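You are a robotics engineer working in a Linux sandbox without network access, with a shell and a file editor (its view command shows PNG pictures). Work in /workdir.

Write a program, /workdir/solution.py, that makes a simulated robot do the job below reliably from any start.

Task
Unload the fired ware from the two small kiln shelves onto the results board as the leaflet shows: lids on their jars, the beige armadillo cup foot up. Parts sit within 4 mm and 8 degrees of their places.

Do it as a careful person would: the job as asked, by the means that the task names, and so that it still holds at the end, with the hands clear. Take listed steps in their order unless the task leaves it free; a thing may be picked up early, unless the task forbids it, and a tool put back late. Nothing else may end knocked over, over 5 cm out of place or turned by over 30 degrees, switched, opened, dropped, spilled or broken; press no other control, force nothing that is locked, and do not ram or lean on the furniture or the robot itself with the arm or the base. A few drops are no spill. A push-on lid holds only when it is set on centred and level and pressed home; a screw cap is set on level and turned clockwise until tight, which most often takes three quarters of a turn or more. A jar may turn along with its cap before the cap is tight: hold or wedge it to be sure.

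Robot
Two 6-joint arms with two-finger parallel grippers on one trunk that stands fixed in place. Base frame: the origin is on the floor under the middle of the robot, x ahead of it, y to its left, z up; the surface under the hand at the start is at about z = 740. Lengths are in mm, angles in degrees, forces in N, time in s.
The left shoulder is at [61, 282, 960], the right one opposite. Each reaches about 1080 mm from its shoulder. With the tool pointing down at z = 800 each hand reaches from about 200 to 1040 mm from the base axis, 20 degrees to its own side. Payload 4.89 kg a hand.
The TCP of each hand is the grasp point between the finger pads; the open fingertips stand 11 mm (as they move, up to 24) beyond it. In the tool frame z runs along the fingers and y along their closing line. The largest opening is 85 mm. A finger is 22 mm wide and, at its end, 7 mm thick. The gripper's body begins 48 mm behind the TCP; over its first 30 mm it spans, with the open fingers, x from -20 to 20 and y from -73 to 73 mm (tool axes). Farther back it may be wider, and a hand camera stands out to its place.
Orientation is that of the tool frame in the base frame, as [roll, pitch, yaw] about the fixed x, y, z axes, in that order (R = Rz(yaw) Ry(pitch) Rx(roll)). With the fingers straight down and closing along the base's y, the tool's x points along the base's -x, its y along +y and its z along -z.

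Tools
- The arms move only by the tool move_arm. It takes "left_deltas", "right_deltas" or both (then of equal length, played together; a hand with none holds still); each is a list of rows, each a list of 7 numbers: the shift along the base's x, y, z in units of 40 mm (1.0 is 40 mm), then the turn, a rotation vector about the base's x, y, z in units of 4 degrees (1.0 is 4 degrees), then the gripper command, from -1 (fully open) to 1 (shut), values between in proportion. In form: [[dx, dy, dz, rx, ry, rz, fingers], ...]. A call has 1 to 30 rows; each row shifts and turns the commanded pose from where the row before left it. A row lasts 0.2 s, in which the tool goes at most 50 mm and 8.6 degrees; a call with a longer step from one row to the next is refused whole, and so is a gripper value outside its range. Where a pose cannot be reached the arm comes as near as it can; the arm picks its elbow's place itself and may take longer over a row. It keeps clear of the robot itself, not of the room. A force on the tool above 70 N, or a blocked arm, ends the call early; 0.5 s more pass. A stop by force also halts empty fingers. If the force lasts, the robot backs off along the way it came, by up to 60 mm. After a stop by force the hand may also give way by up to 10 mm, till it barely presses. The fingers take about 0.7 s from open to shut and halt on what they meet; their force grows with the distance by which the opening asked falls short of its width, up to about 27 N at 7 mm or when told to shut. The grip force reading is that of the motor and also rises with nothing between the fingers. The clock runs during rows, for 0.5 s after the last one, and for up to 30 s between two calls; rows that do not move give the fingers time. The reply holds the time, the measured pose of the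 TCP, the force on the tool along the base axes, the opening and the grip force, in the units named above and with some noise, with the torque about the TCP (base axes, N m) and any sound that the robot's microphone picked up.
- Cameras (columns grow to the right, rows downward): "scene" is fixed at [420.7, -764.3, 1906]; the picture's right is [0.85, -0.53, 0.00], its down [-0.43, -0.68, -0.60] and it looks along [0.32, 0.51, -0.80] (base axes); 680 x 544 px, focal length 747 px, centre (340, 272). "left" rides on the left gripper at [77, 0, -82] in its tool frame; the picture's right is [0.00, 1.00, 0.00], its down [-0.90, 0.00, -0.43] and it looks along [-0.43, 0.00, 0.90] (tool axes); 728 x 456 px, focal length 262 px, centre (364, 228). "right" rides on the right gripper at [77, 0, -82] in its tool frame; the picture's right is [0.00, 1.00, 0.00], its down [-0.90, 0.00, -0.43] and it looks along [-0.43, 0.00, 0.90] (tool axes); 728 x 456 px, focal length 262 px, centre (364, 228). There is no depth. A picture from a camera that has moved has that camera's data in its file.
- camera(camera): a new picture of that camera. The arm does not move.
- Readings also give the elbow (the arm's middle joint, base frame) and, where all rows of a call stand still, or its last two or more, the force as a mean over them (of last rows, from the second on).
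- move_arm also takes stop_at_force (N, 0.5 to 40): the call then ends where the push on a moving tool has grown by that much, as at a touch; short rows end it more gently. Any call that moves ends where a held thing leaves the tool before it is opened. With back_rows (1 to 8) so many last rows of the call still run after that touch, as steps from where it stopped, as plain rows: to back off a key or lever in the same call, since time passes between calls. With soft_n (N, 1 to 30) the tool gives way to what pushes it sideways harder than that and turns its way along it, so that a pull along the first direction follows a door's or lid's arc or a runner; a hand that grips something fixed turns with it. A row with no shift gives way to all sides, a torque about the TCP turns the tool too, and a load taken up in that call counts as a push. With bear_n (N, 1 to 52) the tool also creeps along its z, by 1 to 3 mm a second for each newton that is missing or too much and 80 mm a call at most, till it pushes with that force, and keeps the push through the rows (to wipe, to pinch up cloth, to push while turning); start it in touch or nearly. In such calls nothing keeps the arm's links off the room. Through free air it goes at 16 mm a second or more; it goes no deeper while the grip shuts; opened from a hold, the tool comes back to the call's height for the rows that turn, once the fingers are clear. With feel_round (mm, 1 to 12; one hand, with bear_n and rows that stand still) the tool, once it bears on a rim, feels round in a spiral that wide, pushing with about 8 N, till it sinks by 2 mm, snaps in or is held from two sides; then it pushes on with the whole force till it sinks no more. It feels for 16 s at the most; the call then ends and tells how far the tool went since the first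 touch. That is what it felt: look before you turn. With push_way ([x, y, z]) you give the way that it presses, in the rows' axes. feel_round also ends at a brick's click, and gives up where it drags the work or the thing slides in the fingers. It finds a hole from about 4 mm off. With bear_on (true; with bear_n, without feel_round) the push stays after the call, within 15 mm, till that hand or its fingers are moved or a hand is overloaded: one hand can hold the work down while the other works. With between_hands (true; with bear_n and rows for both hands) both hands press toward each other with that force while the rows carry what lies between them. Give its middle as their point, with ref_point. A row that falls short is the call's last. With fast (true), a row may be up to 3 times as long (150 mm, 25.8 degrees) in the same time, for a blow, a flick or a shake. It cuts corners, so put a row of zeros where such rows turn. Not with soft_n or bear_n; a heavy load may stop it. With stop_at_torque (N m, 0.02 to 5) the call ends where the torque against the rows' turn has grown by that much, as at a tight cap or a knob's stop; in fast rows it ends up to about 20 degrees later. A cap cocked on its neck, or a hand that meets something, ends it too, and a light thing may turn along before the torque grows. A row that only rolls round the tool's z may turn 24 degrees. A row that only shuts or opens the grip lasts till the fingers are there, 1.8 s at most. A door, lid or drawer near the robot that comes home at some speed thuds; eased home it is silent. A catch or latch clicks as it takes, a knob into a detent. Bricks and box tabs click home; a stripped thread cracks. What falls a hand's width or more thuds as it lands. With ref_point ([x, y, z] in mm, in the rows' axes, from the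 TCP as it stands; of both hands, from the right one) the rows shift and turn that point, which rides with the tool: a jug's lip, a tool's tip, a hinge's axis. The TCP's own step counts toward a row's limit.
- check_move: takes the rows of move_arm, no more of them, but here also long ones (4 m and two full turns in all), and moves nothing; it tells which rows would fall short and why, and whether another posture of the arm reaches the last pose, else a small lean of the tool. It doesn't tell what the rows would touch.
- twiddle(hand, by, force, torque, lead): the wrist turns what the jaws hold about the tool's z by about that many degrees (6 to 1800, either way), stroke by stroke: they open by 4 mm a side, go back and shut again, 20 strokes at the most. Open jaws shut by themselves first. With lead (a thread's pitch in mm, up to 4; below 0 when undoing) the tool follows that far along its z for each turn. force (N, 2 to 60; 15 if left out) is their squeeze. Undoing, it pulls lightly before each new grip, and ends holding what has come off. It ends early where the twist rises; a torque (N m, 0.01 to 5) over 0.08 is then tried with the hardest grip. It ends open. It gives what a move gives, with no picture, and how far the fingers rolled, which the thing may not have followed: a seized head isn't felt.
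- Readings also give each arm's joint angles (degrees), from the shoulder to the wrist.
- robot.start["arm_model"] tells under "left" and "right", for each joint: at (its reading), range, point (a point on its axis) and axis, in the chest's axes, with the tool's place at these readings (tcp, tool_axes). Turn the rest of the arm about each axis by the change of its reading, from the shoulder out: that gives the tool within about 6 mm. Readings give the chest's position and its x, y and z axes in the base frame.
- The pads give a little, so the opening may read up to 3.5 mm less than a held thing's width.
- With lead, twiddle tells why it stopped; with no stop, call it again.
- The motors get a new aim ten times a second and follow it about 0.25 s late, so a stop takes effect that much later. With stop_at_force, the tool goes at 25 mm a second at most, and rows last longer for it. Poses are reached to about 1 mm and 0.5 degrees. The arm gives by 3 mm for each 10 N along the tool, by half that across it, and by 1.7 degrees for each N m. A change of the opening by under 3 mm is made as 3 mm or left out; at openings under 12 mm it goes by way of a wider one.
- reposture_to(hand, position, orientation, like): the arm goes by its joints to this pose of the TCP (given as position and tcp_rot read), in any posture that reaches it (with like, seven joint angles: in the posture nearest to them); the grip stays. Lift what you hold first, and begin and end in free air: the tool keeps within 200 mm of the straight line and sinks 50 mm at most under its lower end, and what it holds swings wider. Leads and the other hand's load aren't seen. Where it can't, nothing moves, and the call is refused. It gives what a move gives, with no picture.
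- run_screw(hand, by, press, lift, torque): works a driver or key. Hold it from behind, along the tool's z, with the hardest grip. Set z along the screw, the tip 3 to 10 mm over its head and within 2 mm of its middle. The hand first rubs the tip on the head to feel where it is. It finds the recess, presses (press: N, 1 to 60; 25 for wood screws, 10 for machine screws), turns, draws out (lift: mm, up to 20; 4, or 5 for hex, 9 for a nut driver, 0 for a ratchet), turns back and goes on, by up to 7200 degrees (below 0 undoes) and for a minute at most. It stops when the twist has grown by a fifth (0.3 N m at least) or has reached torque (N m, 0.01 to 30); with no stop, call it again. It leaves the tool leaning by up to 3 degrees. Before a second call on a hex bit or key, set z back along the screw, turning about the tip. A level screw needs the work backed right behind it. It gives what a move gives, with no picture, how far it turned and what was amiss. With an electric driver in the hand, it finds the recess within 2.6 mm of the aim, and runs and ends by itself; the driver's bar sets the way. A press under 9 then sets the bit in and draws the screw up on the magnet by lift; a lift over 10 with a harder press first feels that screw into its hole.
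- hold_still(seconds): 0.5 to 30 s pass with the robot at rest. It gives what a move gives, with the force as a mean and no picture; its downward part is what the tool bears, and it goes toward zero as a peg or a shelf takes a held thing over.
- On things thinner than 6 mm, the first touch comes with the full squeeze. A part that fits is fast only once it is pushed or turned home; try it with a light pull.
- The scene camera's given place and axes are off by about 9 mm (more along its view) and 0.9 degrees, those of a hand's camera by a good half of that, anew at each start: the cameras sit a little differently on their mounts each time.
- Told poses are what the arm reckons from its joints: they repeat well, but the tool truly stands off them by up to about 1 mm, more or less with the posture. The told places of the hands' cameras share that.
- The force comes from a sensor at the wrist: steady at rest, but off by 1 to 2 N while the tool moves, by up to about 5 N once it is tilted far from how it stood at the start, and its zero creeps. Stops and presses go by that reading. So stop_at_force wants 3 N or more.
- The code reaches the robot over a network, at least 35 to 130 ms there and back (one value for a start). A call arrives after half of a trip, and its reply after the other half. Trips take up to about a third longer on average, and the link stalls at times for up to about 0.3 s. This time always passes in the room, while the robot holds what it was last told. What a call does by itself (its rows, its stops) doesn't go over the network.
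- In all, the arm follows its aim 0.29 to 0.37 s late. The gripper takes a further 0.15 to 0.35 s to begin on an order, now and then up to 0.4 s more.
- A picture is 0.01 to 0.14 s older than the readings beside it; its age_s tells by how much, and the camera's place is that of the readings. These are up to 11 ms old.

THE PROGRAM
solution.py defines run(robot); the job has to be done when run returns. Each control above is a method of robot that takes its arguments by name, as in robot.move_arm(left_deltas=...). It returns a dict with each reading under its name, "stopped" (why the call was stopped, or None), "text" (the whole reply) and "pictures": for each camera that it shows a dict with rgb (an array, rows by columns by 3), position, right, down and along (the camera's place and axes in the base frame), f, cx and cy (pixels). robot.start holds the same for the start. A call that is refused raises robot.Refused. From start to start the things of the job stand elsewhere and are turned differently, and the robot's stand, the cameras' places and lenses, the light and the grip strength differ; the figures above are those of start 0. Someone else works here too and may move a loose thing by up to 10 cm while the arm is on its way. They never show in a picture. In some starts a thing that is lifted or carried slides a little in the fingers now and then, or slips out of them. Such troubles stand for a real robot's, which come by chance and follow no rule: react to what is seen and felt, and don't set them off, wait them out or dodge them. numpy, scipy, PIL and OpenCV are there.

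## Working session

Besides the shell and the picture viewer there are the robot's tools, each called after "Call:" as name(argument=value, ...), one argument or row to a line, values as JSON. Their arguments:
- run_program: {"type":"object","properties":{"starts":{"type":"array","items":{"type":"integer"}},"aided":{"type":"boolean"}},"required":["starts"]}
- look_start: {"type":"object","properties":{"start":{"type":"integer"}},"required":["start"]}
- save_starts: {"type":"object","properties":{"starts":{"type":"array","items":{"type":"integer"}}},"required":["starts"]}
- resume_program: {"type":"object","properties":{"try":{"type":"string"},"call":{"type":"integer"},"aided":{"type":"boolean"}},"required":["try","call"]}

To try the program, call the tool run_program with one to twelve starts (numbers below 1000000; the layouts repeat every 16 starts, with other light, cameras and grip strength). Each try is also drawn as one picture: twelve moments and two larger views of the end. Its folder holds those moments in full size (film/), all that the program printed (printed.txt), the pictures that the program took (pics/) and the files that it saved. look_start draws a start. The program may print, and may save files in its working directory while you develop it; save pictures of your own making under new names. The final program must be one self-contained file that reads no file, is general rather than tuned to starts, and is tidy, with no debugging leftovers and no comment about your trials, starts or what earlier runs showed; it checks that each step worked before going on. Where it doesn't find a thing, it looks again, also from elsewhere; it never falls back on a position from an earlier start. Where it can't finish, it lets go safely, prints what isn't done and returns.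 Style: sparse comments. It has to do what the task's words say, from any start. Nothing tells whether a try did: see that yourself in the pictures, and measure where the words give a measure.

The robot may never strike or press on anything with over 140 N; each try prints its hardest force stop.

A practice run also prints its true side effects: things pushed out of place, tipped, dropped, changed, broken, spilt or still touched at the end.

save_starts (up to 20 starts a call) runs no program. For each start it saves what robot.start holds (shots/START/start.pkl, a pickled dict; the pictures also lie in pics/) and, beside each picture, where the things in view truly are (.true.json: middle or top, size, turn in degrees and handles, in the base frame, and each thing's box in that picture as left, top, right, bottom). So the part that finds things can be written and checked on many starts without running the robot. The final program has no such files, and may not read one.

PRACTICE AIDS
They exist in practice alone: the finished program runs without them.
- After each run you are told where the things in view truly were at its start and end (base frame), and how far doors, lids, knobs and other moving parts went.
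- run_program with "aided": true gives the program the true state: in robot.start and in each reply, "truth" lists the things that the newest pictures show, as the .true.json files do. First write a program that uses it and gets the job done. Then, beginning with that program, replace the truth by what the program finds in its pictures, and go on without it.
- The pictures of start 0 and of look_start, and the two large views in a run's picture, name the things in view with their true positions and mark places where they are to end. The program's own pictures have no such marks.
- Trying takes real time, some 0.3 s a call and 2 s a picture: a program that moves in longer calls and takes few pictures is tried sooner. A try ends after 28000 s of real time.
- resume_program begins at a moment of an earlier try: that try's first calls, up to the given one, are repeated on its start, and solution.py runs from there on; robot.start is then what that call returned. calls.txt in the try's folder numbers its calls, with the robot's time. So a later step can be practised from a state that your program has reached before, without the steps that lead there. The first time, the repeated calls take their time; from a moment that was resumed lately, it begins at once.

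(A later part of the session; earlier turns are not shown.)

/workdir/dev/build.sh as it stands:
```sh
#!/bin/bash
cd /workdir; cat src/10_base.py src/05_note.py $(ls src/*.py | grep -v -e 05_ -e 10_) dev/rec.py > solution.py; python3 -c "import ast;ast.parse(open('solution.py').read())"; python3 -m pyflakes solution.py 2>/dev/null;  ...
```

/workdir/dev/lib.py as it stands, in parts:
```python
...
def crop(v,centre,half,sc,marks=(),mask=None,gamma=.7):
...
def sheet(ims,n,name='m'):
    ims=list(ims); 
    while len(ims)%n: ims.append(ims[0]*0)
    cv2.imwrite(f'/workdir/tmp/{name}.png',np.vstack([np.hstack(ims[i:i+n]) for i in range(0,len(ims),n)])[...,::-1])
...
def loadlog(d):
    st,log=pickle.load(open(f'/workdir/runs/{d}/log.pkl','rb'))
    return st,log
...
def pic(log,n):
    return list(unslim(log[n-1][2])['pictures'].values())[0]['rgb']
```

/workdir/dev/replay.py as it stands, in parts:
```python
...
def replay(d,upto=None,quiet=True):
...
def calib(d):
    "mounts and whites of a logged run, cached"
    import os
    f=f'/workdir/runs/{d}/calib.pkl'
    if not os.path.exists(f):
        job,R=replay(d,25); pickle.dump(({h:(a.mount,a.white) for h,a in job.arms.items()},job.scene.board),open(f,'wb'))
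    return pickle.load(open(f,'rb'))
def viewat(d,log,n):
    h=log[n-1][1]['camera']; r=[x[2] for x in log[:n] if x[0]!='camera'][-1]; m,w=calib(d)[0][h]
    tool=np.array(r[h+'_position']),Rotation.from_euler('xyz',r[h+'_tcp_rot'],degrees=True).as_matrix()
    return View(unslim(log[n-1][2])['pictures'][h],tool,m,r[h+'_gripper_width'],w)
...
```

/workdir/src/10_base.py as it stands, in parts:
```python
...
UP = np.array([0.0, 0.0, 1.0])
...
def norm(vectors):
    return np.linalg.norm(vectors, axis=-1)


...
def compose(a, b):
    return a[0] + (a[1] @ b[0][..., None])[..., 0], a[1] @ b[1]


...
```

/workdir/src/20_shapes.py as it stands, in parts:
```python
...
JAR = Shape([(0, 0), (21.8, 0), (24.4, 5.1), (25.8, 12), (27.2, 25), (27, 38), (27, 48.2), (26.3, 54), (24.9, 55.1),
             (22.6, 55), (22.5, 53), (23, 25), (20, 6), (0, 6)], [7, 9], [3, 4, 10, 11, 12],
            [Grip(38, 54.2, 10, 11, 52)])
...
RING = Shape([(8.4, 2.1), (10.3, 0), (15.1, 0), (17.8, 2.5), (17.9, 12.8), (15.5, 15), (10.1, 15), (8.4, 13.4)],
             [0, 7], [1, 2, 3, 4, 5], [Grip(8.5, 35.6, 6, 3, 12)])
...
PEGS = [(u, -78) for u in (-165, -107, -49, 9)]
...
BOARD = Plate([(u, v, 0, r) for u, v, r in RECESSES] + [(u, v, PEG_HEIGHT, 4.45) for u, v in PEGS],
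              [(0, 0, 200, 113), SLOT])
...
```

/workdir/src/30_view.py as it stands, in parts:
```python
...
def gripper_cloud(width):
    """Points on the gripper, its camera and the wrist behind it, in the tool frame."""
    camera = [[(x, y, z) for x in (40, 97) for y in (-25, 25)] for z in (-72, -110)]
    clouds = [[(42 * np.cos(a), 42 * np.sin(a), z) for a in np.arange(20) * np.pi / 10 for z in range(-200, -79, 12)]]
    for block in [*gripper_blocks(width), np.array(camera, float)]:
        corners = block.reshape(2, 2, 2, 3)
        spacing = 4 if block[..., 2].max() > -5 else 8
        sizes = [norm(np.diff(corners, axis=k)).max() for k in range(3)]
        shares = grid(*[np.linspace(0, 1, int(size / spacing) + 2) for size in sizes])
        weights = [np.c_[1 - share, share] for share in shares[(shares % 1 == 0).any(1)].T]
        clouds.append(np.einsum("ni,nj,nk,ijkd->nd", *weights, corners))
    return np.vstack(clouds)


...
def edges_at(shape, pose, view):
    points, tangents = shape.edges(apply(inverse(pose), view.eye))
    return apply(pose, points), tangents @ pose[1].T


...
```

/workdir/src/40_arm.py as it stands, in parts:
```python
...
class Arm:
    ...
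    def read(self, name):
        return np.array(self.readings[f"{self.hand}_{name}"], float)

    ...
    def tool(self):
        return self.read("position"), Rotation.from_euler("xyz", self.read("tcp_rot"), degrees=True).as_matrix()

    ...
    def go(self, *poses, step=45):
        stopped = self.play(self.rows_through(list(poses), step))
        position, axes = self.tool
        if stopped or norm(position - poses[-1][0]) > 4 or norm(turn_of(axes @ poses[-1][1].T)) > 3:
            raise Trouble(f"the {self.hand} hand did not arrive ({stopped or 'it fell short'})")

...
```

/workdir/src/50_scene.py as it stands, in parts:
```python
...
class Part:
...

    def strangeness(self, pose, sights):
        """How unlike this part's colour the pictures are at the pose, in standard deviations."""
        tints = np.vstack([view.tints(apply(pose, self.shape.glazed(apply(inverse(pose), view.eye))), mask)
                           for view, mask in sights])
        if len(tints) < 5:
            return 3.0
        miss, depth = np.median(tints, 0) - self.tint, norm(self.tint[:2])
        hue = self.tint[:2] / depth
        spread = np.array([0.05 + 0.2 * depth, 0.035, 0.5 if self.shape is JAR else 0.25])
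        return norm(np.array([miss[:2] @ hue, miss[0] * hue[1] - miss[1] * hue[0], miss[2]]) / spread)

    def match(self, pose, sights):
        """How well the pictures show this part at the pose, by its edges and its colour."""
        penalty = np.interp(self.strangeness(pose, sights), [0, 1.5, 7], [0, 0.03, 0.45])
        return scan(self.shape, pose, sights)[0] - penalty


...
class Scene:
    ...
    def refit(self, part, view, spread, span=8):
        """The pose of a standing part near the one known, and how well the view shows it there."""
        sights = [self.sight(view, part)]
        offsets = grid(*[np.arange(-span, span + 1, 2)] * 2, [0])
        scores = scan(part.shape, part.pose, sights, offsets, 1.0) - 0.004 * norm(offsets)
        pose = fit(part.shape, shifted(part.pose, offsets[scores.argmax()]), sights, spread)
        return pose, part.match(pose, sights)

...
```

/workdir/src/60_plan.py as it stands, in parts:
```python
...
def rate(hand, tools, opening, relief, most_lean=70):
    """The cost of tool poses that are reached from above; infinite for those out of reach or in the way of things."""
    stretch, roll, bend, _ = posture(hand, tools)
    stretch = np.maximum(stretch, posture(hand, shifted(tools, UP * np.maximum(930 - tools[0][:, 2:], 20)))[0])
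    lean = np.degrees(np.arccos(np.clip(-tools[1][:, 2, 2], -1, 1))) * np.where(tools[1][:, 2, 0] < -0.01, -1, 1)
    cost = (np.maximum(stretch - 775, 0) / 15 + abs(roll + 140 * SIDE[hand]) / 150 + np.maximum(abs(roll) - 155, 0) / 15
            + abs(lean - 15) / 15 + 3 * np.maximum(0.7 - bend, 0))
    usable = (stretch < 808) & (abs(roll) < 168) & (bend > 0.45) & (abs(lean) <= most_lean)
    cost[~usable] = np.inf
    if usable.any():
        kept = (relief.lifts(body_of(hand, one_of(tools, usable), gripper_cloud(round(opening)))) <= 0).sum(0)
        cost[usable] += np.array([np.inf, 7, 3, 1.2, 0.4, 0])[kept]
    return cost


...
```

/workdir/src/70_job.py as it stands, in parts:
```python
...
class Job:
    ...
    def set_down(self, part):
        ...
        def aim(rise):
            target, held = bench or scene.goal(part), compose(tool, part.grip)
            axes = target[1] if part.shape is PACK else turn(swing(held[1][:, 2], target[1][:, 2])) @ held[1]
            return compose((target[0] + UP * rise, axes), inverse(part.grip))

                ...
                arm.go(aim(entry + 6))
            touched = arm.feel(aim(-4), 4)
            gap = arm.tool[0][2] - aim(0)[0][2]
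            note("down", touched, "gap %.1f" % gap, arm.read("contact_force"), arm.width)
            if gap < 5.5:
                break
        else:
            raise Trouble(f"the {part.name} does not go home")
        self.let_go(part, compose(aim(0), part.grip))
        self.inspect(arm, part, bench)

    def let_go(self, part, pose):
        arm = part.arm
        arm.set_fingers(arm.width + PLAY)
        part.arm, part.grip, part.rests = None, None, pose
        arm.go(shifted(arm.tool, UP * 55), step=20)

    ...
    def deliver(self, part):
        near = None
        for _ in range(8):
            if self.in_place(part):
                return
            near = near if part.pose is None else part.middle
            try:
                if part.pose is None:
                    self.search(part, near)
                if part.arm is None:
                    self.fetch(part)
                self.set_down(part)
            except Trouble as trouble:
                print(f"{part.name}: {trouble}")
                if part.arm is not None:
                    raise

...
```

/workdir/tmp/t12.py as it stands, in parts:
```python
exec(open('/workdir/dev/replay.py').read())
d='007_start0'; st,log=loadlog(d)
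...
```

Call:
run_program(
  starts=[0],
  aided=true,
)

```text
start 0: the program ran to its end; ended at 1049 s after 521 calls; force stops 0; side effects: none; picture: runs/008_start0/film.png
truly, at the start (base frame, mm): results board middle [867.0, -39.0, 763.0], turned -90.0 degrees; armadillo cup middle [802.0, -357.0, 787.0], turned -85.0 degrees; armadillo cup middle [876.0, 361.0, 787.0], turned -92.0 degrees; armadillo cup middle [782.0, 234.0, 787.0], turned -92.0 degrees; armadillo cup middle [892.0, -349.0, 787.0], turned -85.0 degrees; spice jar middle [971.0, 228.0, 792.0], turned -92.0 degrees; spice jar lid middle [904.0, -478.0, 781.0], turned -175.0 degrees; spice jar middle [992.0, -339.0, 792.0], turned -85.0 degrees; spice jar lid middle [876.0, 231.0, 781.0], turned 178.0 degrees; spice jar middle [1004.0, -469.0, 792.0], turned -85.0 degrees; spice jar lid middle [786.0, 364.0, 781.0], turned 178.0 degrees; posy vase middle [976.0, 357.0, 806.0], turned -92.0 degrees; posy vase middle [948.0, -409.0, 806.0], turned -85.0 degrees; draw ring middle [814.0, -486.0, 772.0], turned -85.0 degrees; draw ring middle [829.0, 298.0, 772.0], turned -92.0 degrees; draw ring middle [853.0, -417.0, 772.0], turned -85.0 degrees
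truly, at the end (base frame, mm): results board middle [867.0, -39.0, 763.0], turned -90.0 degrees; armadillo cup middle [859.0, 81.0, 776.0], turned 38.0 degrees; armadillo cup middle [861.0, 1.0, 776.0], turned -170.0 degrees; armadillo cup middle [861.0, -80.0, 776.0], turned -141.0 degrees; armadillo cup middle [862.0, -160.0, 776.0], turned 63.0 degrees; spice jar middle [938.0, 41.0, 781.0], turned -121.0 degrees; spice jar lid middle [939.0, 41.0, 817.0], turned -136.0 degrees; spice jar middle [939.0, -38.0, 781.0], turned 25.0 degrees; spice jar lid middle [939.0, -38.0, 817.0], turned 144.0 degrees; spice jar middle [939.0, -119.0, 781.0], turned 7.0 degrees; spice jar lid middle [939.0, -119.0, 817.0], turned -176.0 degrees; posy vase middle [937.0, 123.0, 795.0], turned -114.0 degrees; posy vase middle [940.0, -198.0, 795.0], turned -67.0 degrees; draw ring middle [787.0, 125.0, 769.0], turned -39.0 degrees; draw ring middle [787.0, 66.0, 769.0], turned -78.0 degrees; draw ring middle [787.0, 10.0, 769.0], turned -82.0 degrees
2 pic left]
grip 0.84 [-0.6 -0.   0.6] [0.3 0.1 0.1]
  [464 pic left]
grip 0.83 [-0.3 -0.   0.3] [ 0.  -1.3  0. ]
landing yellow ring goal 0.6
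  [466 pic left]
grip 0.70 [-0.3 -0.   0.2] [-0.1 -1.7 -0. ]
board 0.76 shown 0.13 [-0.3  0.  -0. ]
  [468 pic left]
grip 0.70 [-0.1 -0.1  0.3] [-0.1 -4.3 -0. ]
board 0.77 shown 0.11 [ 0.1 -0.1  0. ]
down True gap -0.0 [-0.6  0.1  1.4] 35.9
  [472 pic left]
board 0.72 shown 0.13 [-0.1  0.1 -0. ]
placed yellow ring 0.63 [-1.8 -2.1 -0.5] tilt 3.6
===== orange ring 957.5
way orange ring right 1.2 1.2
  [475 pic right]
pick orange ring 0.84 [ 853.6 -417.2  765. ] [ 0.6  0.  -0. ]
width 34.4 [0.5 0.2 0.2]
  [478 pic right]
grip 0.83 [ 0.3 -0.3 -0.2] [ 0.5 -0.1  0.1]
  [480 pic right]
grip 0.88 [ 0.2 -0.3 -0.1] [ 0.2 -1.4  0. ]
landing orange ring goal 0.6
  [482 pic right]
grip 0.78 [ 0.2 -0.3 -0.1] [ 0.2 -1.6  0.1]
board 0.84 shown 0.24 [-0.  -0.2  0. ]
  [484 pic right]
grip 0.77 [ 0.2 -0.4 -0. ] [ 0.2 -1.8  0.1]
board 0.76 shown 0.16 [ 0.4  0.  -0. ]
down True gap 1.8 [0.9 0.3 1.1] 34.0
  [488 pic right]
board 0.81 shown 0.22 [0.1 0.1 0. ]
placed orange ring 0.59 [-1.4  1.2 -1.2] tilt 2.0
===== dark ring 986.3
way dark ring left 2.0 2.0
  [491 pic left]
pick dark ring 0.83 [925.8 294.5 765. ] [-0.   0.3 -0. ]
width 35.9 [-0.9  0.7  0.8]
  [494 pic left]
grip 0.81 [ 0.  -0.1 -0.1] [0.1 0.3 0. ]
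  [496 pic left]
grip 0.90 [ 0.  -0.1 -0.2] [-0.1 -1.8 -0. ]
landing dark ring goal 1.4
  [498 pic left]
grip 0.86 [-0.4 -0.1  0.3] [-0.1 -2.1 -0. ]
board 0.65 shown 0.21 [-0.1  0.2  0. ]
  [500 pic left]
grip 0.81 [-0.3 -0.1  0.1] [-0.1 -1.6 -0. ]
board 0.63 shown 0.18 [-0.  -0.1  0. ]
weak yellow ring 0.36
down True gap 0.2 [-1.7  0.7  0.8] 35.9
  [504 pic left]
board 0.67 shown 0.20 [-0.1 -0.   0. ]
placed dark ring 0.58 [-1.3 -2.5  0.5] tilt 1.5
===== cone pack 1016.1
way cone pack right 2.0 2.0
  [507 pic right]
pick cone pack 0.86 [ 755.8 -427.   765. ] [ 0.1 -0.8  0. ]
width 25.9 [0.5 0.2 0.8]
  [510 pic right]
grip 0.83 [-0.  -0.2  1.3] [-0.  -4.8 -0. ]
  [512 pic right]
grip 0.85 [ 0.3 -0.3 -0.7] [-0.   1.7 -0. ]
landing cone pack goal 0.4
  [514 pic right]
grip 0.61 [ 0.2 -0.3  0.7] [ 0.2 -4.7  0.1]
board 0.77 shown 0.15 [-0.2 -0.3 -0. ]
  [516 pic right]
grip 0.73 [ 0.3 -0.2 -0.2] [ 0.1 -0.5  0. ]
board 0.78 shown 0.13 [ 0.4 -0.2 -0. ]
down True gap 0.1 [0.  0.8 1.5] 25.9
  [520 pic right]
board 0.72 shown 0.13 [-0.2  0.2 -0. ]
placed cone pack 0.76 [ 0.3 -0.3 -0.1] tilt 1.7
Not done: ['beige cup']
calls 521 real 918
```

View /workdir/runs/008_start0/film.png

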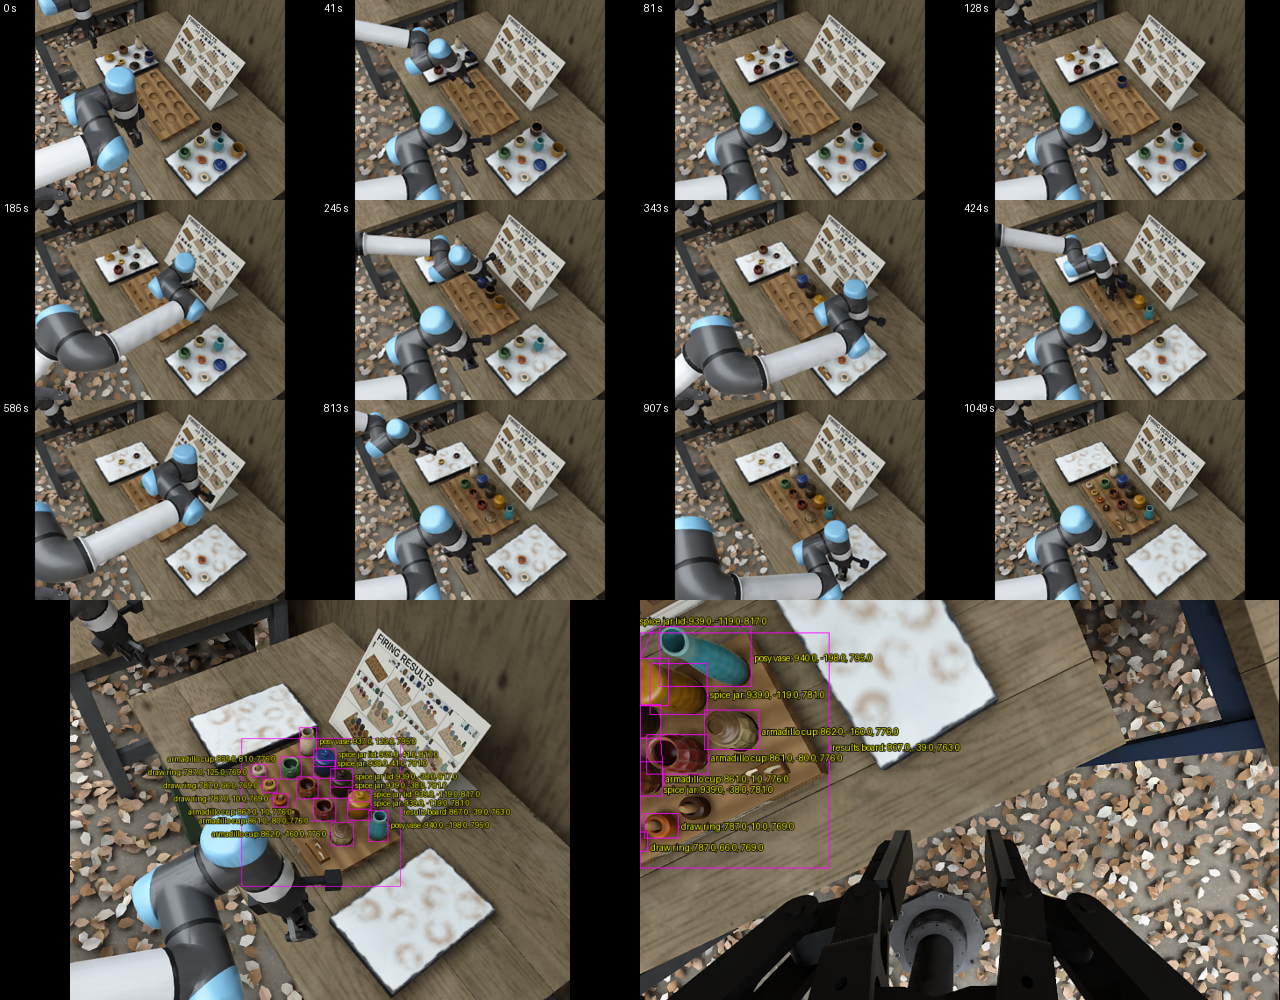

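```bash
cd /workdir; grep -v -e 'pic ' -e '^board' -e '^grip' -e hunt runs/008_start0/printed.txt | cut -c1-200 | head -150
```

```text
shelf 0.71 [859.7 294.6 764.7] -92.10970352273218
shelf 0.75 [ 883.4 -415.6  762.5] -84.73050601807905
paleness [(95, np.float64(31.7)), (-85, np.float64(48.5))]
===== blue jar 90.1
way blue jar left 1.8 1.8
pick blue jar 0.71 [971.  227.7 765. ] [-0.2  0.4  0. ]
width 53.3 [-2.4  1.   0.8]
landing blue jar goal 1.2
down True gap -0.2 [-2.   1.5  2.1] 53.3
placed blue jar 0.75 [-0.2 -0.8  1.3] tilt 2.5
===== black jar 122.9
way black jar right 4.3 4.3
pick black jar 0.71 [ 990.9 -339.4  765. ] [-0.3 -0.6 -0. ]
width 53.3 [-0.2  0.5 -0.3]
landing black jar goal 2.8
down True gap 0.1 [ 0.4 -0.3  0.3] 53.3
placed black jar 0.73 [1.3 0.8 2.3] tilt 2.3
===== amber jar 157.3
way amber jar right 3.3 3.3
pick amber jar 0.56 [1003.8 -469.   765. ] [ 0.5 -0.3  0. ]
width 52.9 [-0.8  0.7 -0.7]
landing amber jar goal 2.2
down True gap -0.1 [ 0.3  0.1 -0.1] 52.5
placed amber jar 0.60 [1.2 0.1 0.6] tilt 2.5
===== blue lid 193.6
way blue lid right 5.7 5.7
pick blue lid 0.73 [ 904.7 -477.8  765. ] [ 1.  -0.1 -0. ]
width 20.4 [-0.6  1.  -0.7]
landing blue lid goal 2.0
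jar [0. 0. 0.]
jar [0. 0. 0.]
down True gap -0.1 [0.5 0.1 0.8] 20.4
placed blue lid 0.73 [ 0.1 -0.1 -0.2] tilt 0.7
===== black lid 224.1
way black lid left 5.4 5.4
pick black lid 0.70 [876.6 231.  765. ] [ 0.2 -0.2 -0. ]
width 20.0 [-3.1  1.2  1.1]
landing black lid goal 1.9
jar [0. 0. 0.]
jar [0. 0. 0.]
down True gap 0.4 [-2.5  2.2  2.6] 20.0
placed black lid 0.72 [-0.2  0.4 -1.5] tilt 1.5
===== amber lid 252.2
way amber lid left 2.3 7.6
pick amber lid 0.72 [786.  364.4 765. ] [-0.2  0.  -0. ]
width 20.4 [-2.   0.7  0. ]
landing amber lid bench 1.2
down True gap -0.0 [-0.6  1.2  1.7] 20.4
placed amber lid 0.68 [0.4 0.4 0.8] tilt 1.2
way amber lid right 2.2 2.2
pick amber lid 0.62 [786.7 -91.5 762. ] [-0.1  0.1  0. ]
width 20.7 [0.  0.2 0.2]
landing amber lid goal 0.4
jar [ 0.2 -0.1  0. ]
jar [ 0.2  0.  -0. ]
down True gap 0.2 [ 0.  -0.4  0.5] 20.7
placed amber lid 0.69 [-1.2  0.3 -0.1] tilt 0.6
===== white vase 305.4
way white vase left 1.1 1.1
pick white vase 0.65 [976.2 358.  765. ] [-0.2  0.3 -0. ]
width 31.4 [-2.1 -0.1  0.1]
landing white vase goal 0.8
down True gap -0.1 [-2.4  0.7  1.9] 31.4
placed white vase 0.70 [-0.1  1.6  0.6] tilt 1.2
===== teal vase 333.4
way teal vase right 0.3 0.3
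pick teal vase 0.71 [ 949.  -408.3  765. ] [ 0.2 -0.1 -0. ]
width 32.6 [ 0.1  1.  -0.2]
landing teal vase goal 0.4
down True gap -0.2 [0.  0.  0.7] 32.6
placed teal vase 0.70 [ 0.5 -0.1  2.3] tilt 1.5
===== green cup 362.1
way green cup right 2.5 2.5
pick green cup 0.84 [ 802.4 -357.3  765. ] [ 0.2 -0.8 -0. ]
width 56.2 [-0.4  0.4  0.5]
landing green cup goal 0.8
down True gap -0.1 [0.7 0.2 0.5] 56.2
placed green cup 0.69 [-0.9  0.9 -0.7] tilt 1.0
===== rust cup 389.6
way rust cup left 2.5 2.5
pick rust cup 0.80 [876.  361.4 765. ] [-0.2  0.3 -0. ]
width 55.9 [-1.   0.7  0. ]
landing rust cup goal 3.7
down True gap -0.0 [-0.3  0.8  1.3] 55.9
placed rust cup 0.75 [ 0.2 -0.1 -1. ] tilt 0.6
===== red cup 425.3
way red cup right 4.5 4.5
pick red cup 0.72 [781.7 234.8 765. ] [ 0.1  0.1 -0. ]
width 55.9 [0.4 0.3 0.3]
landing red cup goal 2.0
down True gap -0.3 [ 0.4 -0.2  1.4] 55.9
placed red cup 0.71 [-0.2  0.1 -1.1] tilt 1.0
===== beige cup 461.6
way beige cup None inf inf
pick beige cup 0.79 [ 892.8 -348.8  765. ] [ 1.  -0.6 -0. ]
width 55.9 [-0.1  0.9 -1. ]
meeting 25.6 [810.6 -53.4 842.7] [-0.4  0.8 -0.5]
taking 0.55 [-0.9  0.1  0.4]
taking 0.54 [-0.4 -0.4  0.1]
taken 56.2 [-0.7  3.1  3.6] [ 1.1 -0.3 -0.8]
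landing beige cup goal 7.1
weak amber lid 0.33
down True gap 0.2 [-0.1  1.3  2.6] 56.2
weak red cup 0.42
placed beige cup 0.41 [ 0.6 -0.1 -0.4] tilt 0.4
beige cup: the beige cup was not found
beige cup: the beige cup was not found
beige cup: the beige cup was not found
beige cup: the beige cup was not found
beige cup: the beige cup was not found
beige cup: the beige cup was not found
beige cup: the beige cup was not found
===== cream ring 900.5
way cream ring right 1.0 1.0
pick cream ring 0.73 [ 814.7 -486.4  765. ] [ 0.6 -0.5 -0. ]
width 34.8 [ 0.4 -0.1  0.6]
landing cream ring goal 0.5
down True gap 0.2 [0.5 0.6 0.9] 34.4
placed cream ring 0.66 [-0.7  0.3  0.3] tilt 0.9
===== yellow ring 928.8
way yellow ring left 1.2 1.2
pick yellow ring 0.88 [828.8 297.9 765. ] [ 0.1  0.1 -0. ]
width 35.9 [-1.1  0.3  0.9]
landing yellow ring goal 0.6
down True gap -0.0 [-0.6  0.1  1.4] 35.9
placed yellow ring 0.63 [-1.8 -2.1 -0.5] tilt 3.6
===== orange ring 957.5
way orange ring right 1.2 1.2
pick orange ring 0.84 [ 853.6 -417.2  765. ] [ 0.6  0.  -0. ]
width 34.4 [0.5 0.2 0.2]
landing orange ring goal 0.6
down True gap 1.8 [0.9 0.3 1.1] 34.0
placed orange ring 0.59 [-1.4  1.2 -1.2] tilt 2.0
===== dark ring 986.3
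way dark ring left 2.0 2.0
pick dark ring 0.83 [925.8 294.5 765. ] [-0.   0.3 -0. ]
width 35.9 [-0.9  0.7  0.8]
landing dark ring goal 1.4
weak yellow ring 0.36
down True gap 0.2 [-1.7  0.7  0.8] 35.9
placed dark ring 0.58 [-1.3 -2.5  0.5] tilt 1.5
===== cone pack 1016.1
way cone pack right 2.0 2.0
pick cone pack 0.86 [ 755.8 -427.   765. ] [ 0.1 -0.8  0. ]
width 25.9 [0.5 0.2 0.8]
landing cone pack goal 0.4
down True gap 0.1 [0.  0.8 1.5] 25.9
placed cone pack 0.76 [ 0.3 -0.3 -0.1] tilt 1.7
Not done: ['beige cup']
calls 521 real 918
```

```bash
cd /workdir; grep -n -e 'placed beige' -B12 runs/008_start0/printed.txt | grep pic; cat > tmp/t13.py <<'E'
exec(open('/workdir/dev/replay.py').read())
d='008_start0'; st,log=loadlog(d); B=calib(d)[1]
for n in range(459,505):
    name,kw,r=log[n-1]
    if name=='camera': print(n,[(t['centre'],t['tilt']) for t in r['truth'] if t['name']=='draw ring' and t['centre'][0]<800])
ims=[]
for n in (466,468,472,484,488,500,504,520):
    v=viewat(d,log,n); u={466:1,468:1,472:1,484:2,488:2,500:3,504:3,520:3}[n]; p=compose(B,(np.r_[PEGS[u],0.],np.eye(3)))
    ims.append(crop(v,p[0]+UP*15,66,3,[(edges_at(RING,p,v)[0],(255,0,0)),(edges_at(BOARD,B,v)[0],(0,255,0))]))
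sheet(ims,4)
E
python3 tmp/t13.py
```

```text
306-  [252 pic left]
310-  [254 pic left]
314-  [258 pic left]
459 [([787.0, 125.0, 769.0], 0)]
462 [([787.0, 125.0, 769.0], 0)]
464 [([787.0, 125.0, 769.0], 0)]
466 [([787.0, 125.0, 769.0], 0), ([788.0, 67.0, 866.0], 0)]
468 [([787.0, 125.0, 769.0], 0), ([788.0, 68.0, 801.0], 0)]
472 [([787.0, 125.0, 769.0], 0), ([787.0, 66.0, 769.0], 0)]
475 [([787.0, 125.0, 769.0], 0), ([787.0, 66.0, 769.0], 0)]
478 [([787.0, 125.0, 769.0], 0), ([787.0, 66.0, 769.0], 0)]
480 [([787.0, 125.0, 769.0], 0), ([787.0, 66.0, 769.0], 0)]
482 [([787.0, 125.0, 769.0], 0), ([787.0, 66.0, 769.0], 0), ([788.0, 9.0, 866.0], 0)]
484 [([787.0, 125.0, 769.0], 0), ([787.0, 66.0, 769.0], 0), ([788.0, 9.0, 802.0], 1)]
488 [([787.0, 125.0, 769.0], 0), ([787.0, 66.0, 769.0], 0), ([787.0, 10.0, 769.0], 0)]
491 [([787.0, 125.0, 769.0], 0), ([787.0, 66.0, 769.0], 0), ([787.0, 10.0, 769.0], 0)]
494 [([787.0, 125.0, 769.0], 0), ([787.0, 66.0, 769.0], 0), ([787.0, 10.0, 769.0], 0)]
496 [([787.0, 125.0, 769.0], 0), ([787.0, 66.0, 769.0], 0), ([787.0, 10.0, 769.0], 0)]
498 [([787.0, 125.0, 769.0], 0), ([787.0, 66.0, 769.0], 0), ([787.0, 10.0, 769.0], 0)]
500 [([787.0, 125.0, 769.0], 0), ([787.0, 66.0, 769.0], 0), ([787.0, 10.0, 769.0], 0)]
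504 [([787.0, 125.0, 769.0], 0), ([787.0, 66.0, 769.0], 0), ([787.0, 10.0, 769.0], 0)]
```

View /workdir/tmp/m.png

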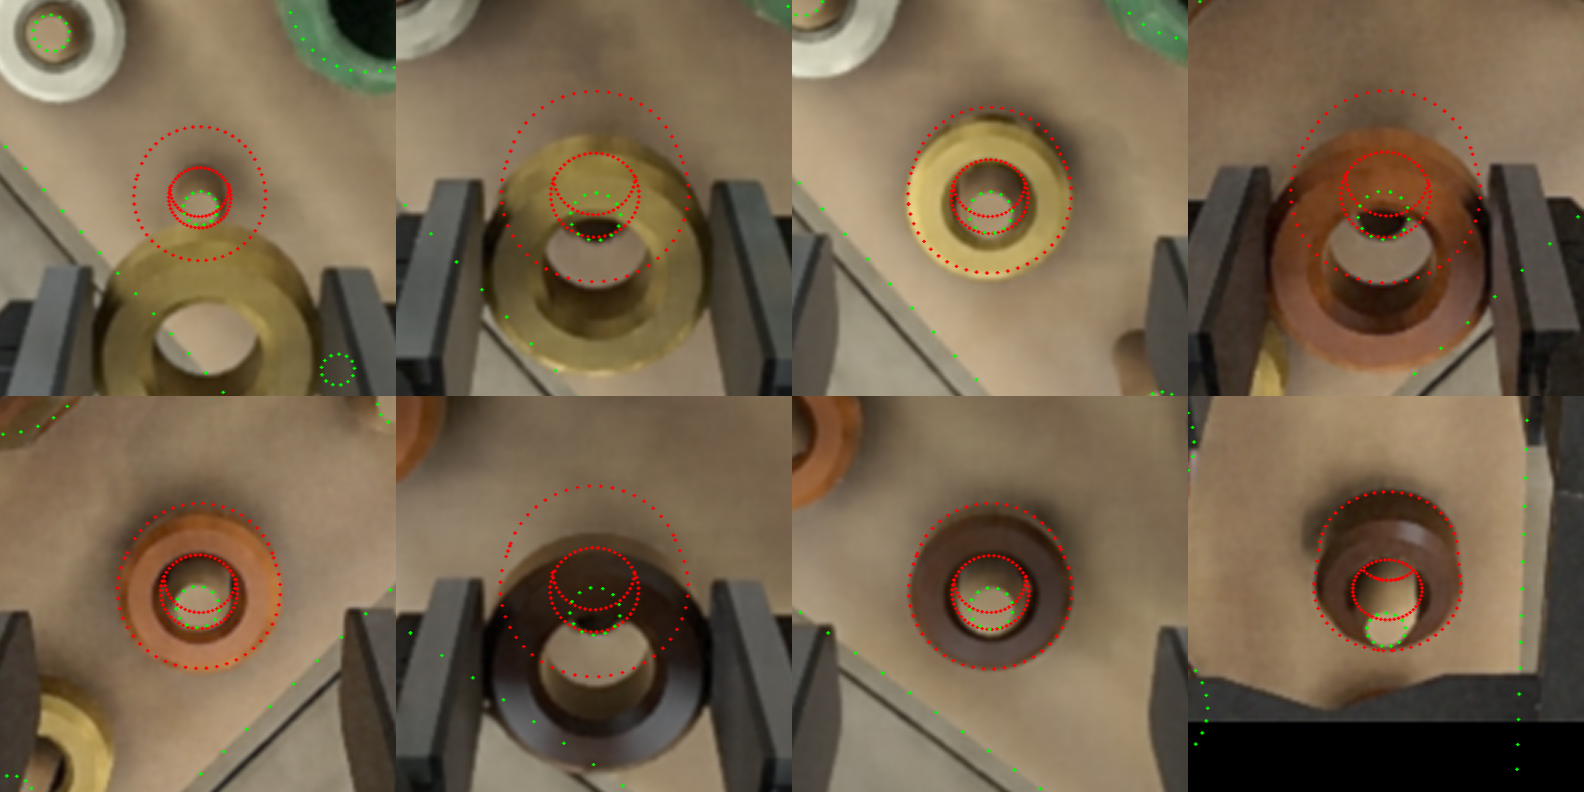

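```bash
cd /workdir; cat > tmp/t13.py <<'E'
exec(open('/workdir/dev/replay.py').read())
d='008_start0'; st,log=loadlog(d); B=calib(d)[1]
for n in list(range(459,472))+list(range(481,488))+list(range(497,504)):
    name,kw,r=log[n-1]
    if name!='camera':
        h=list(kw)[0].split('_')[0]
        print(n,h,len(kw[h+'_deltas']),(np.array(kw[h+'_deltas'])[:,:3].sum(0)*40).round(1),r['t'],r[h+'_position'],r[h+'_tcp_rot'],r[h+'_contact_force'],r[h+'_gripper_width'],(r['stopped'] or '')[:20])
ims=[]
for n in (238,241,243,245,252,254,258):
    if log[n-1][0]=='camera': ims.append(pic(log,n))
print([(n,log[n-1][0][:3]) for n in range(228,260)])
sheet([pic(log,n) for n in range(232,260) if log[n-1][0]=='camera'],2)
E
python3 tmp/t13.py
```

```text
460 left 10 [  0.4   0.4 -44.5] 940.9 [827.4, 296.5, 793.5] [-179.9, -14.9, 35.9] [-1.4, 0.9, 0.8] 48.8 
461 left 3 [0. 0. 0.] 942.7 [827.4, 296.5, 793.5] [-179.9, -14.9, 35.9] [-1.1, 0.3, 0.9] 35.9 
463 left 4 [ 0.  0. 20.] 944.4 [827.2, 296.6, 813.2] [-179.9, -14.9, 35.9] [-1.0, 1.1, -0.6] 35.9 
465 left 17 [ -40.6 -231.    73.3] 949.0 [786.5, 66.0, 886.9] [179.7, -15.2, 50.5] [-1.5, 0.5, -0.2] 35.9 
467 left 6 [ -0.1  -0.3 -64.4] 951.2 [786.8, 65.9, 822.6] [-179.8, -15.1, 50.4] [-1.3, 0.6, 0.6] 35.9 
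469 left 9 [ -0.4  -0.4 -36.1] 954.0 [785.7, 64.9, 790.5] [-179.9, -14.7, 50.4] [-0.6, 0.1, 1.4] 35.9 stopped in row 9 (le
470 left 3 [0. 0. 0.] 955.7 [785.6, 64.9, 790.5] [-179.9, -14.7, 50.4] [-1.3, 0.0, 0.8] 48.8 
471 left 5 [ 0.  0. 55.] 957.5 [785.7, 64.7, 845.5] [-179.9, -14.7, 50.4] [-1.4, 0.9, -0.3] 48.8 
481 right 22 [-65.5 426.5  73.4] 977.8 [786.8, 9.5, 886.0] [179.9, -14.5, -45.9] [0.4, 0.2, 0.4] 34.4 
483 right 6 [  0.2   0.5 -63.9] 980.1 [787.1, 9.7, 822.0] [180.0, -15.0, -45.4] [-0.3, 0.5, 0.5] 34.4 
485 right 9 [  0.3   0.3 -35.9] 982.8 [787.5, 9.6, 791.9] [179.9, -14.6, -45.4] [0.9, 0.3, 1.1] 34.0 stopped in row 9 (ri
486 right 3 [0. 0. 0.] 984.5 [787.4, 9.6, 791.9] [179.9, -14.6, -45.4] [0.4, 0.2, 0.7] 47.7 
487 right 5 [ 0.  0. 55.] 986.3 [787.2, 10.0, 846.9] [179.9, -14.6, -45.4] [0.5, -0.1, -0.5] 47.7 
497 left 21 [-137.  -343.3   73.1] 1007.8 [787.2, -49.6, 886.7] [-179.9, -15.0, 38.2] [-1.7, 0.4, -0.1] 35.9 
499 left 6 [ -0.3  -0.4 -64.3] 1010.0 [786.7, -50.4, 822.4] [-179.9, -15.0, 38.2] [-1.5, 0.2, -0.1] 35.9 
501 left 9 [  0.2   0.3 -36. ] 1012.8 [786.7, -50.5, 790.6] [179.8, -15.1, 38.6] [-1.7, 0.7, 0.8] 35.9 stopped in row 9 (le
502 left 3 [0. 0. 0.] 1014.4 [786.7, -50.5, 790.6] [179.8, -15.1, 38.6] [-2.1, 0.8, 0.3] 48.8 
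503 left 5 [ 0.  0. 55.] 1016.1 [786.7, -50.4, 845.3] [179.8, -15.1, 38.6] [-2.3, 0.0, 0.0] 48.8 
[(228, 'mov'), (229, 'mov'), (230, 'mov'), (231, 'cam'), (232, 'mov'), (233, 'cam'), (234, 'mov'), (235, 'mov'), (236, 'cam'), (237, 'mov'), (238, 'cam'), (239, 'mov'), (240, 'cam'), (241, 'mov'), (242, 'mov'), (243, 'cam'), (244, 'mov'), (245, 'cam'), (246, 'mov'), (247, 'mov'), (248, 'mov'), (249, 'mov'), (250, 'mov'), (251, 'mov'), (252, 'cam'), (253, 'mov'), (254, 'cam'), (255, 'mov'), (256, 'mov'), (257, 'mov'), (258, 'cam'), (259, 'mov')]
```

View /workdir/tmp/m.png

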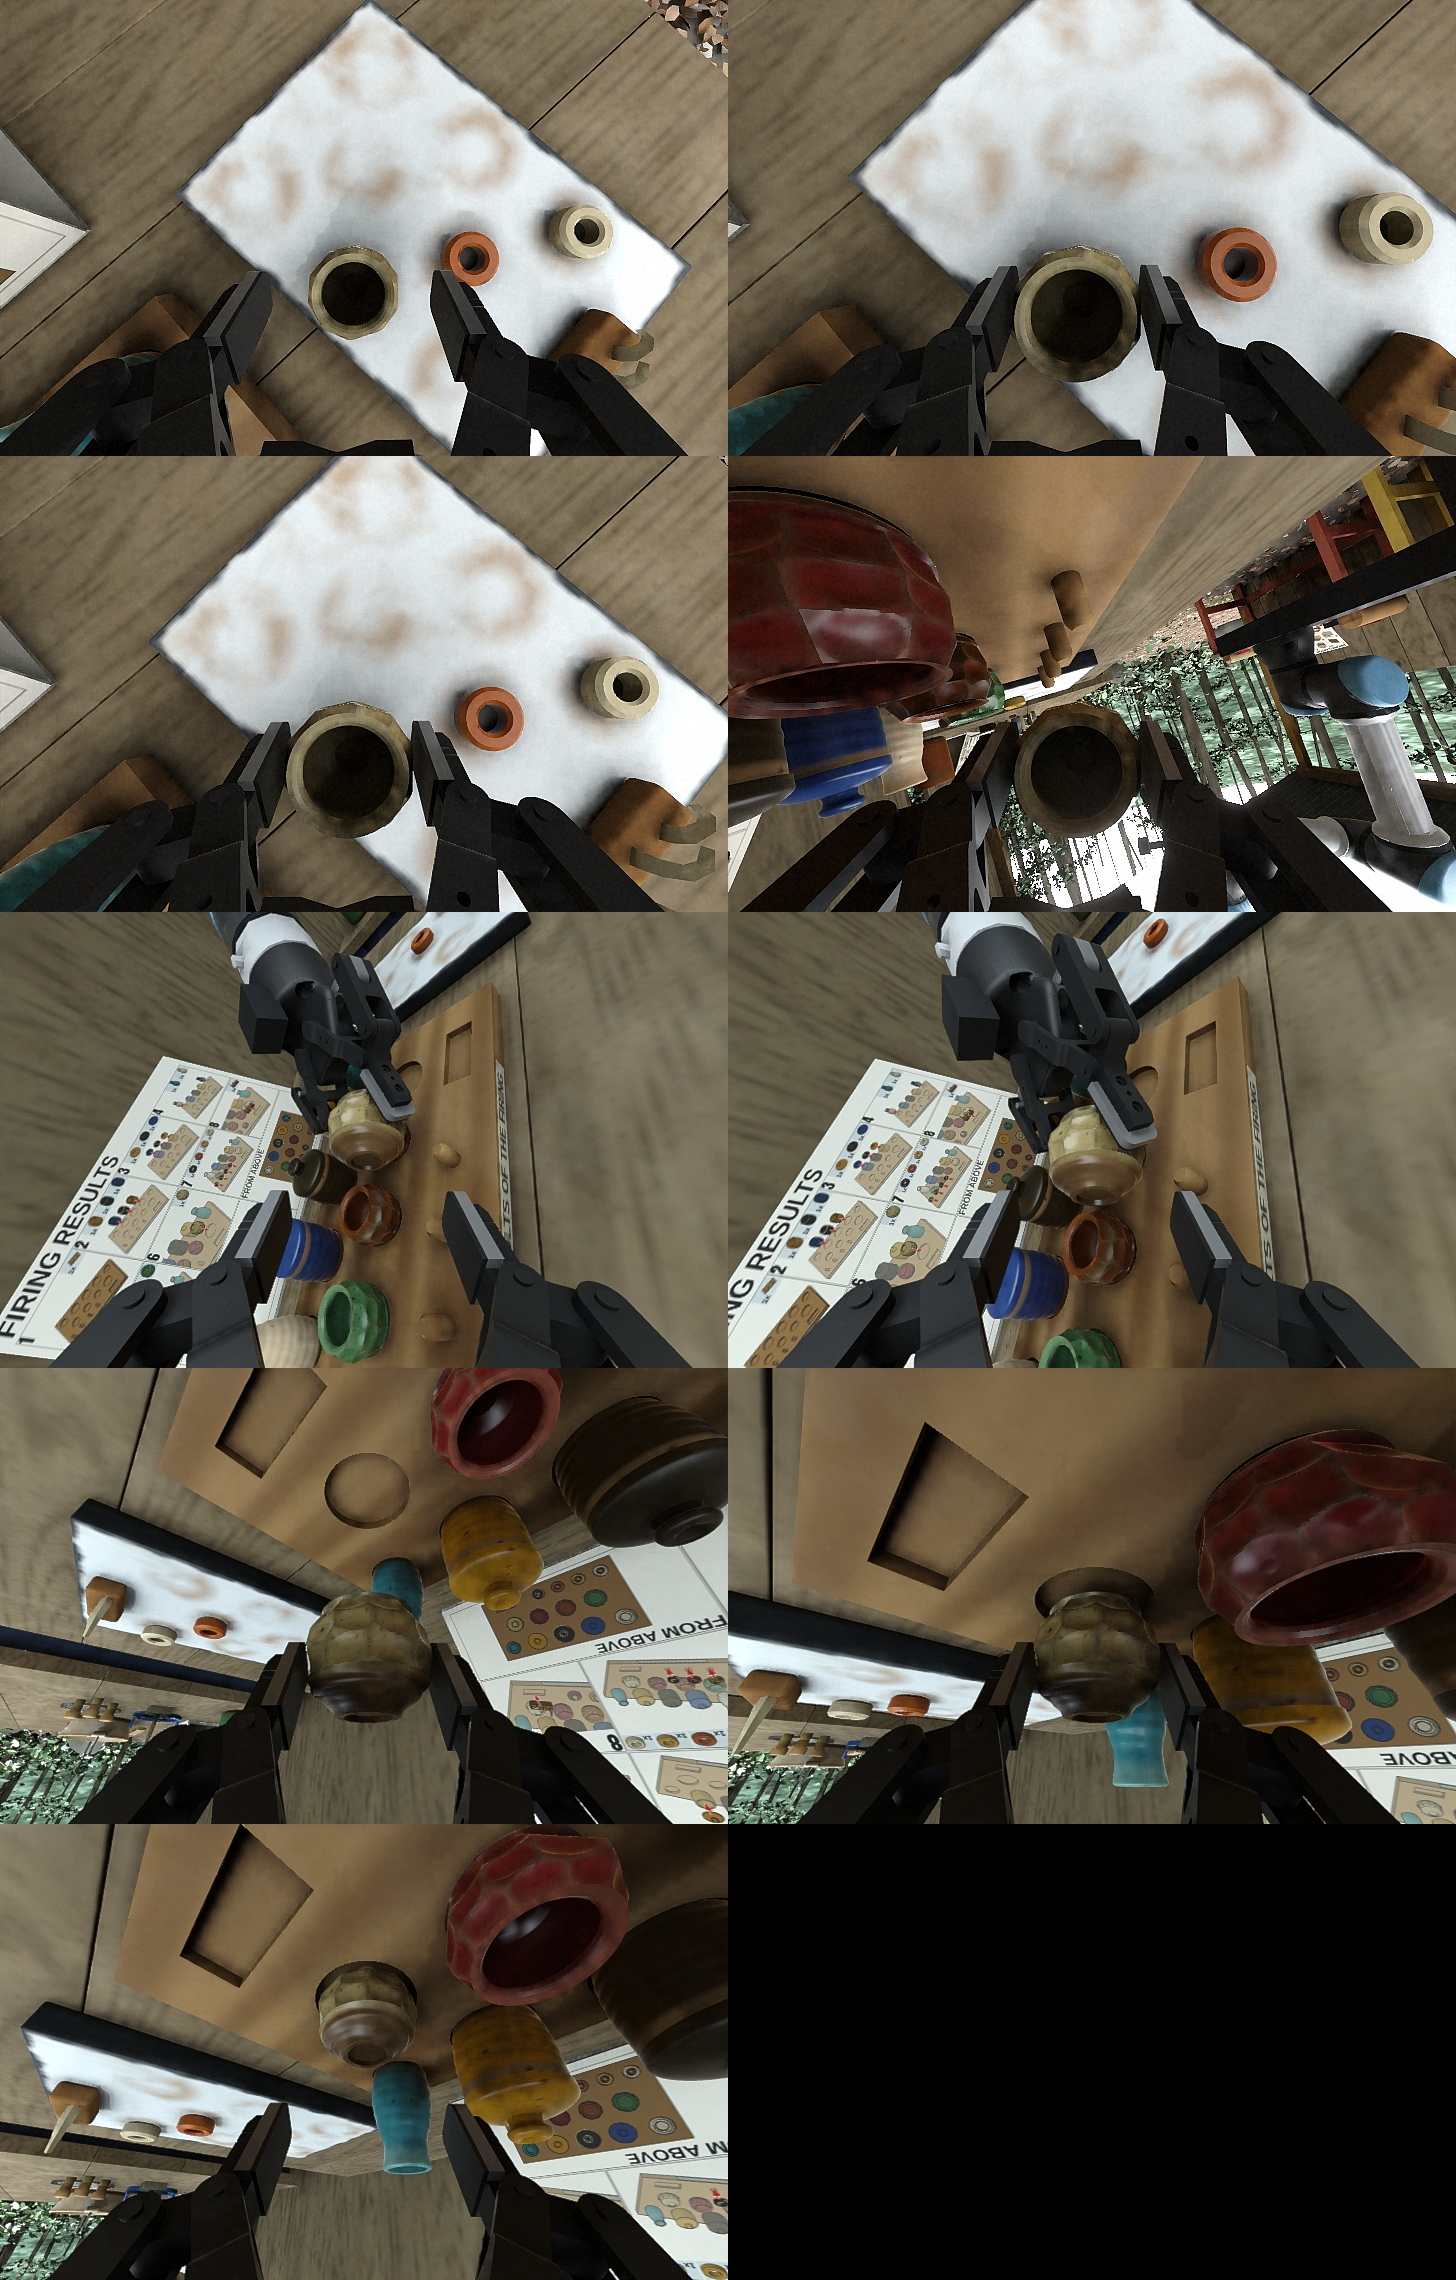

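```bash
cd /workdir; python3 - <<'E'
import re
def sub(f,a,b):
    s=open(f).read(); assert a in s,(f,a); open(f,'w').write(s.replace(a,b))
sub('src/30_view.py',"for x in (40, 97) for y in (-25, 25)] for z in (-72, -110)]","for x in (40, 108) for y in (-32, 32)] for z in (-62, -120)]")
sub('src/60_plan.py',"+ abs(lean - 15) / 15 +","+ abs(lean - 15) / 15 + np.clip(-lean / 10, 0, 2) +")
sub('src/50_scene.py',"def strangeness(self, pose, sights):","def strangeness(self, pose, sights, shade):")
sub('src/50_scene.py',"0.5 if self.shape is JAR else 0.25])","max(shade, 0.5 * (self.shape is JAR))])")
sub('src/50_scene.py',"def match(self, pose, sights):","def match(self, pose, sights, shade=0.25):")
sub('src/50_scene.py',"self.strangeness(pose, sights)","self.strangeness(pose, sights, shade)")
sub('src/50_scene.py',"return pose, part.match(pose, sights)","return pose, part.match(pose, sights, shade=0.8)")
sub('src/70_job.py',"        self.let_go(part, compose(aim(0), part.grip))","        if norm(aim(0)[0][:2] - arm.tool[0][:2]) > 0.7:\n            arm.go(aim(gap + 0.2))\n        self.let_go(part, compose(aim(0), part.grip))")
sub('src/70_job.py',"                if part.arm is not None:\n                    raise","                if part.arm is not None or 'not found' in str(trouble):\n                    raise")
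E
dev/build.sh
```

```text
1278 solution.py
```

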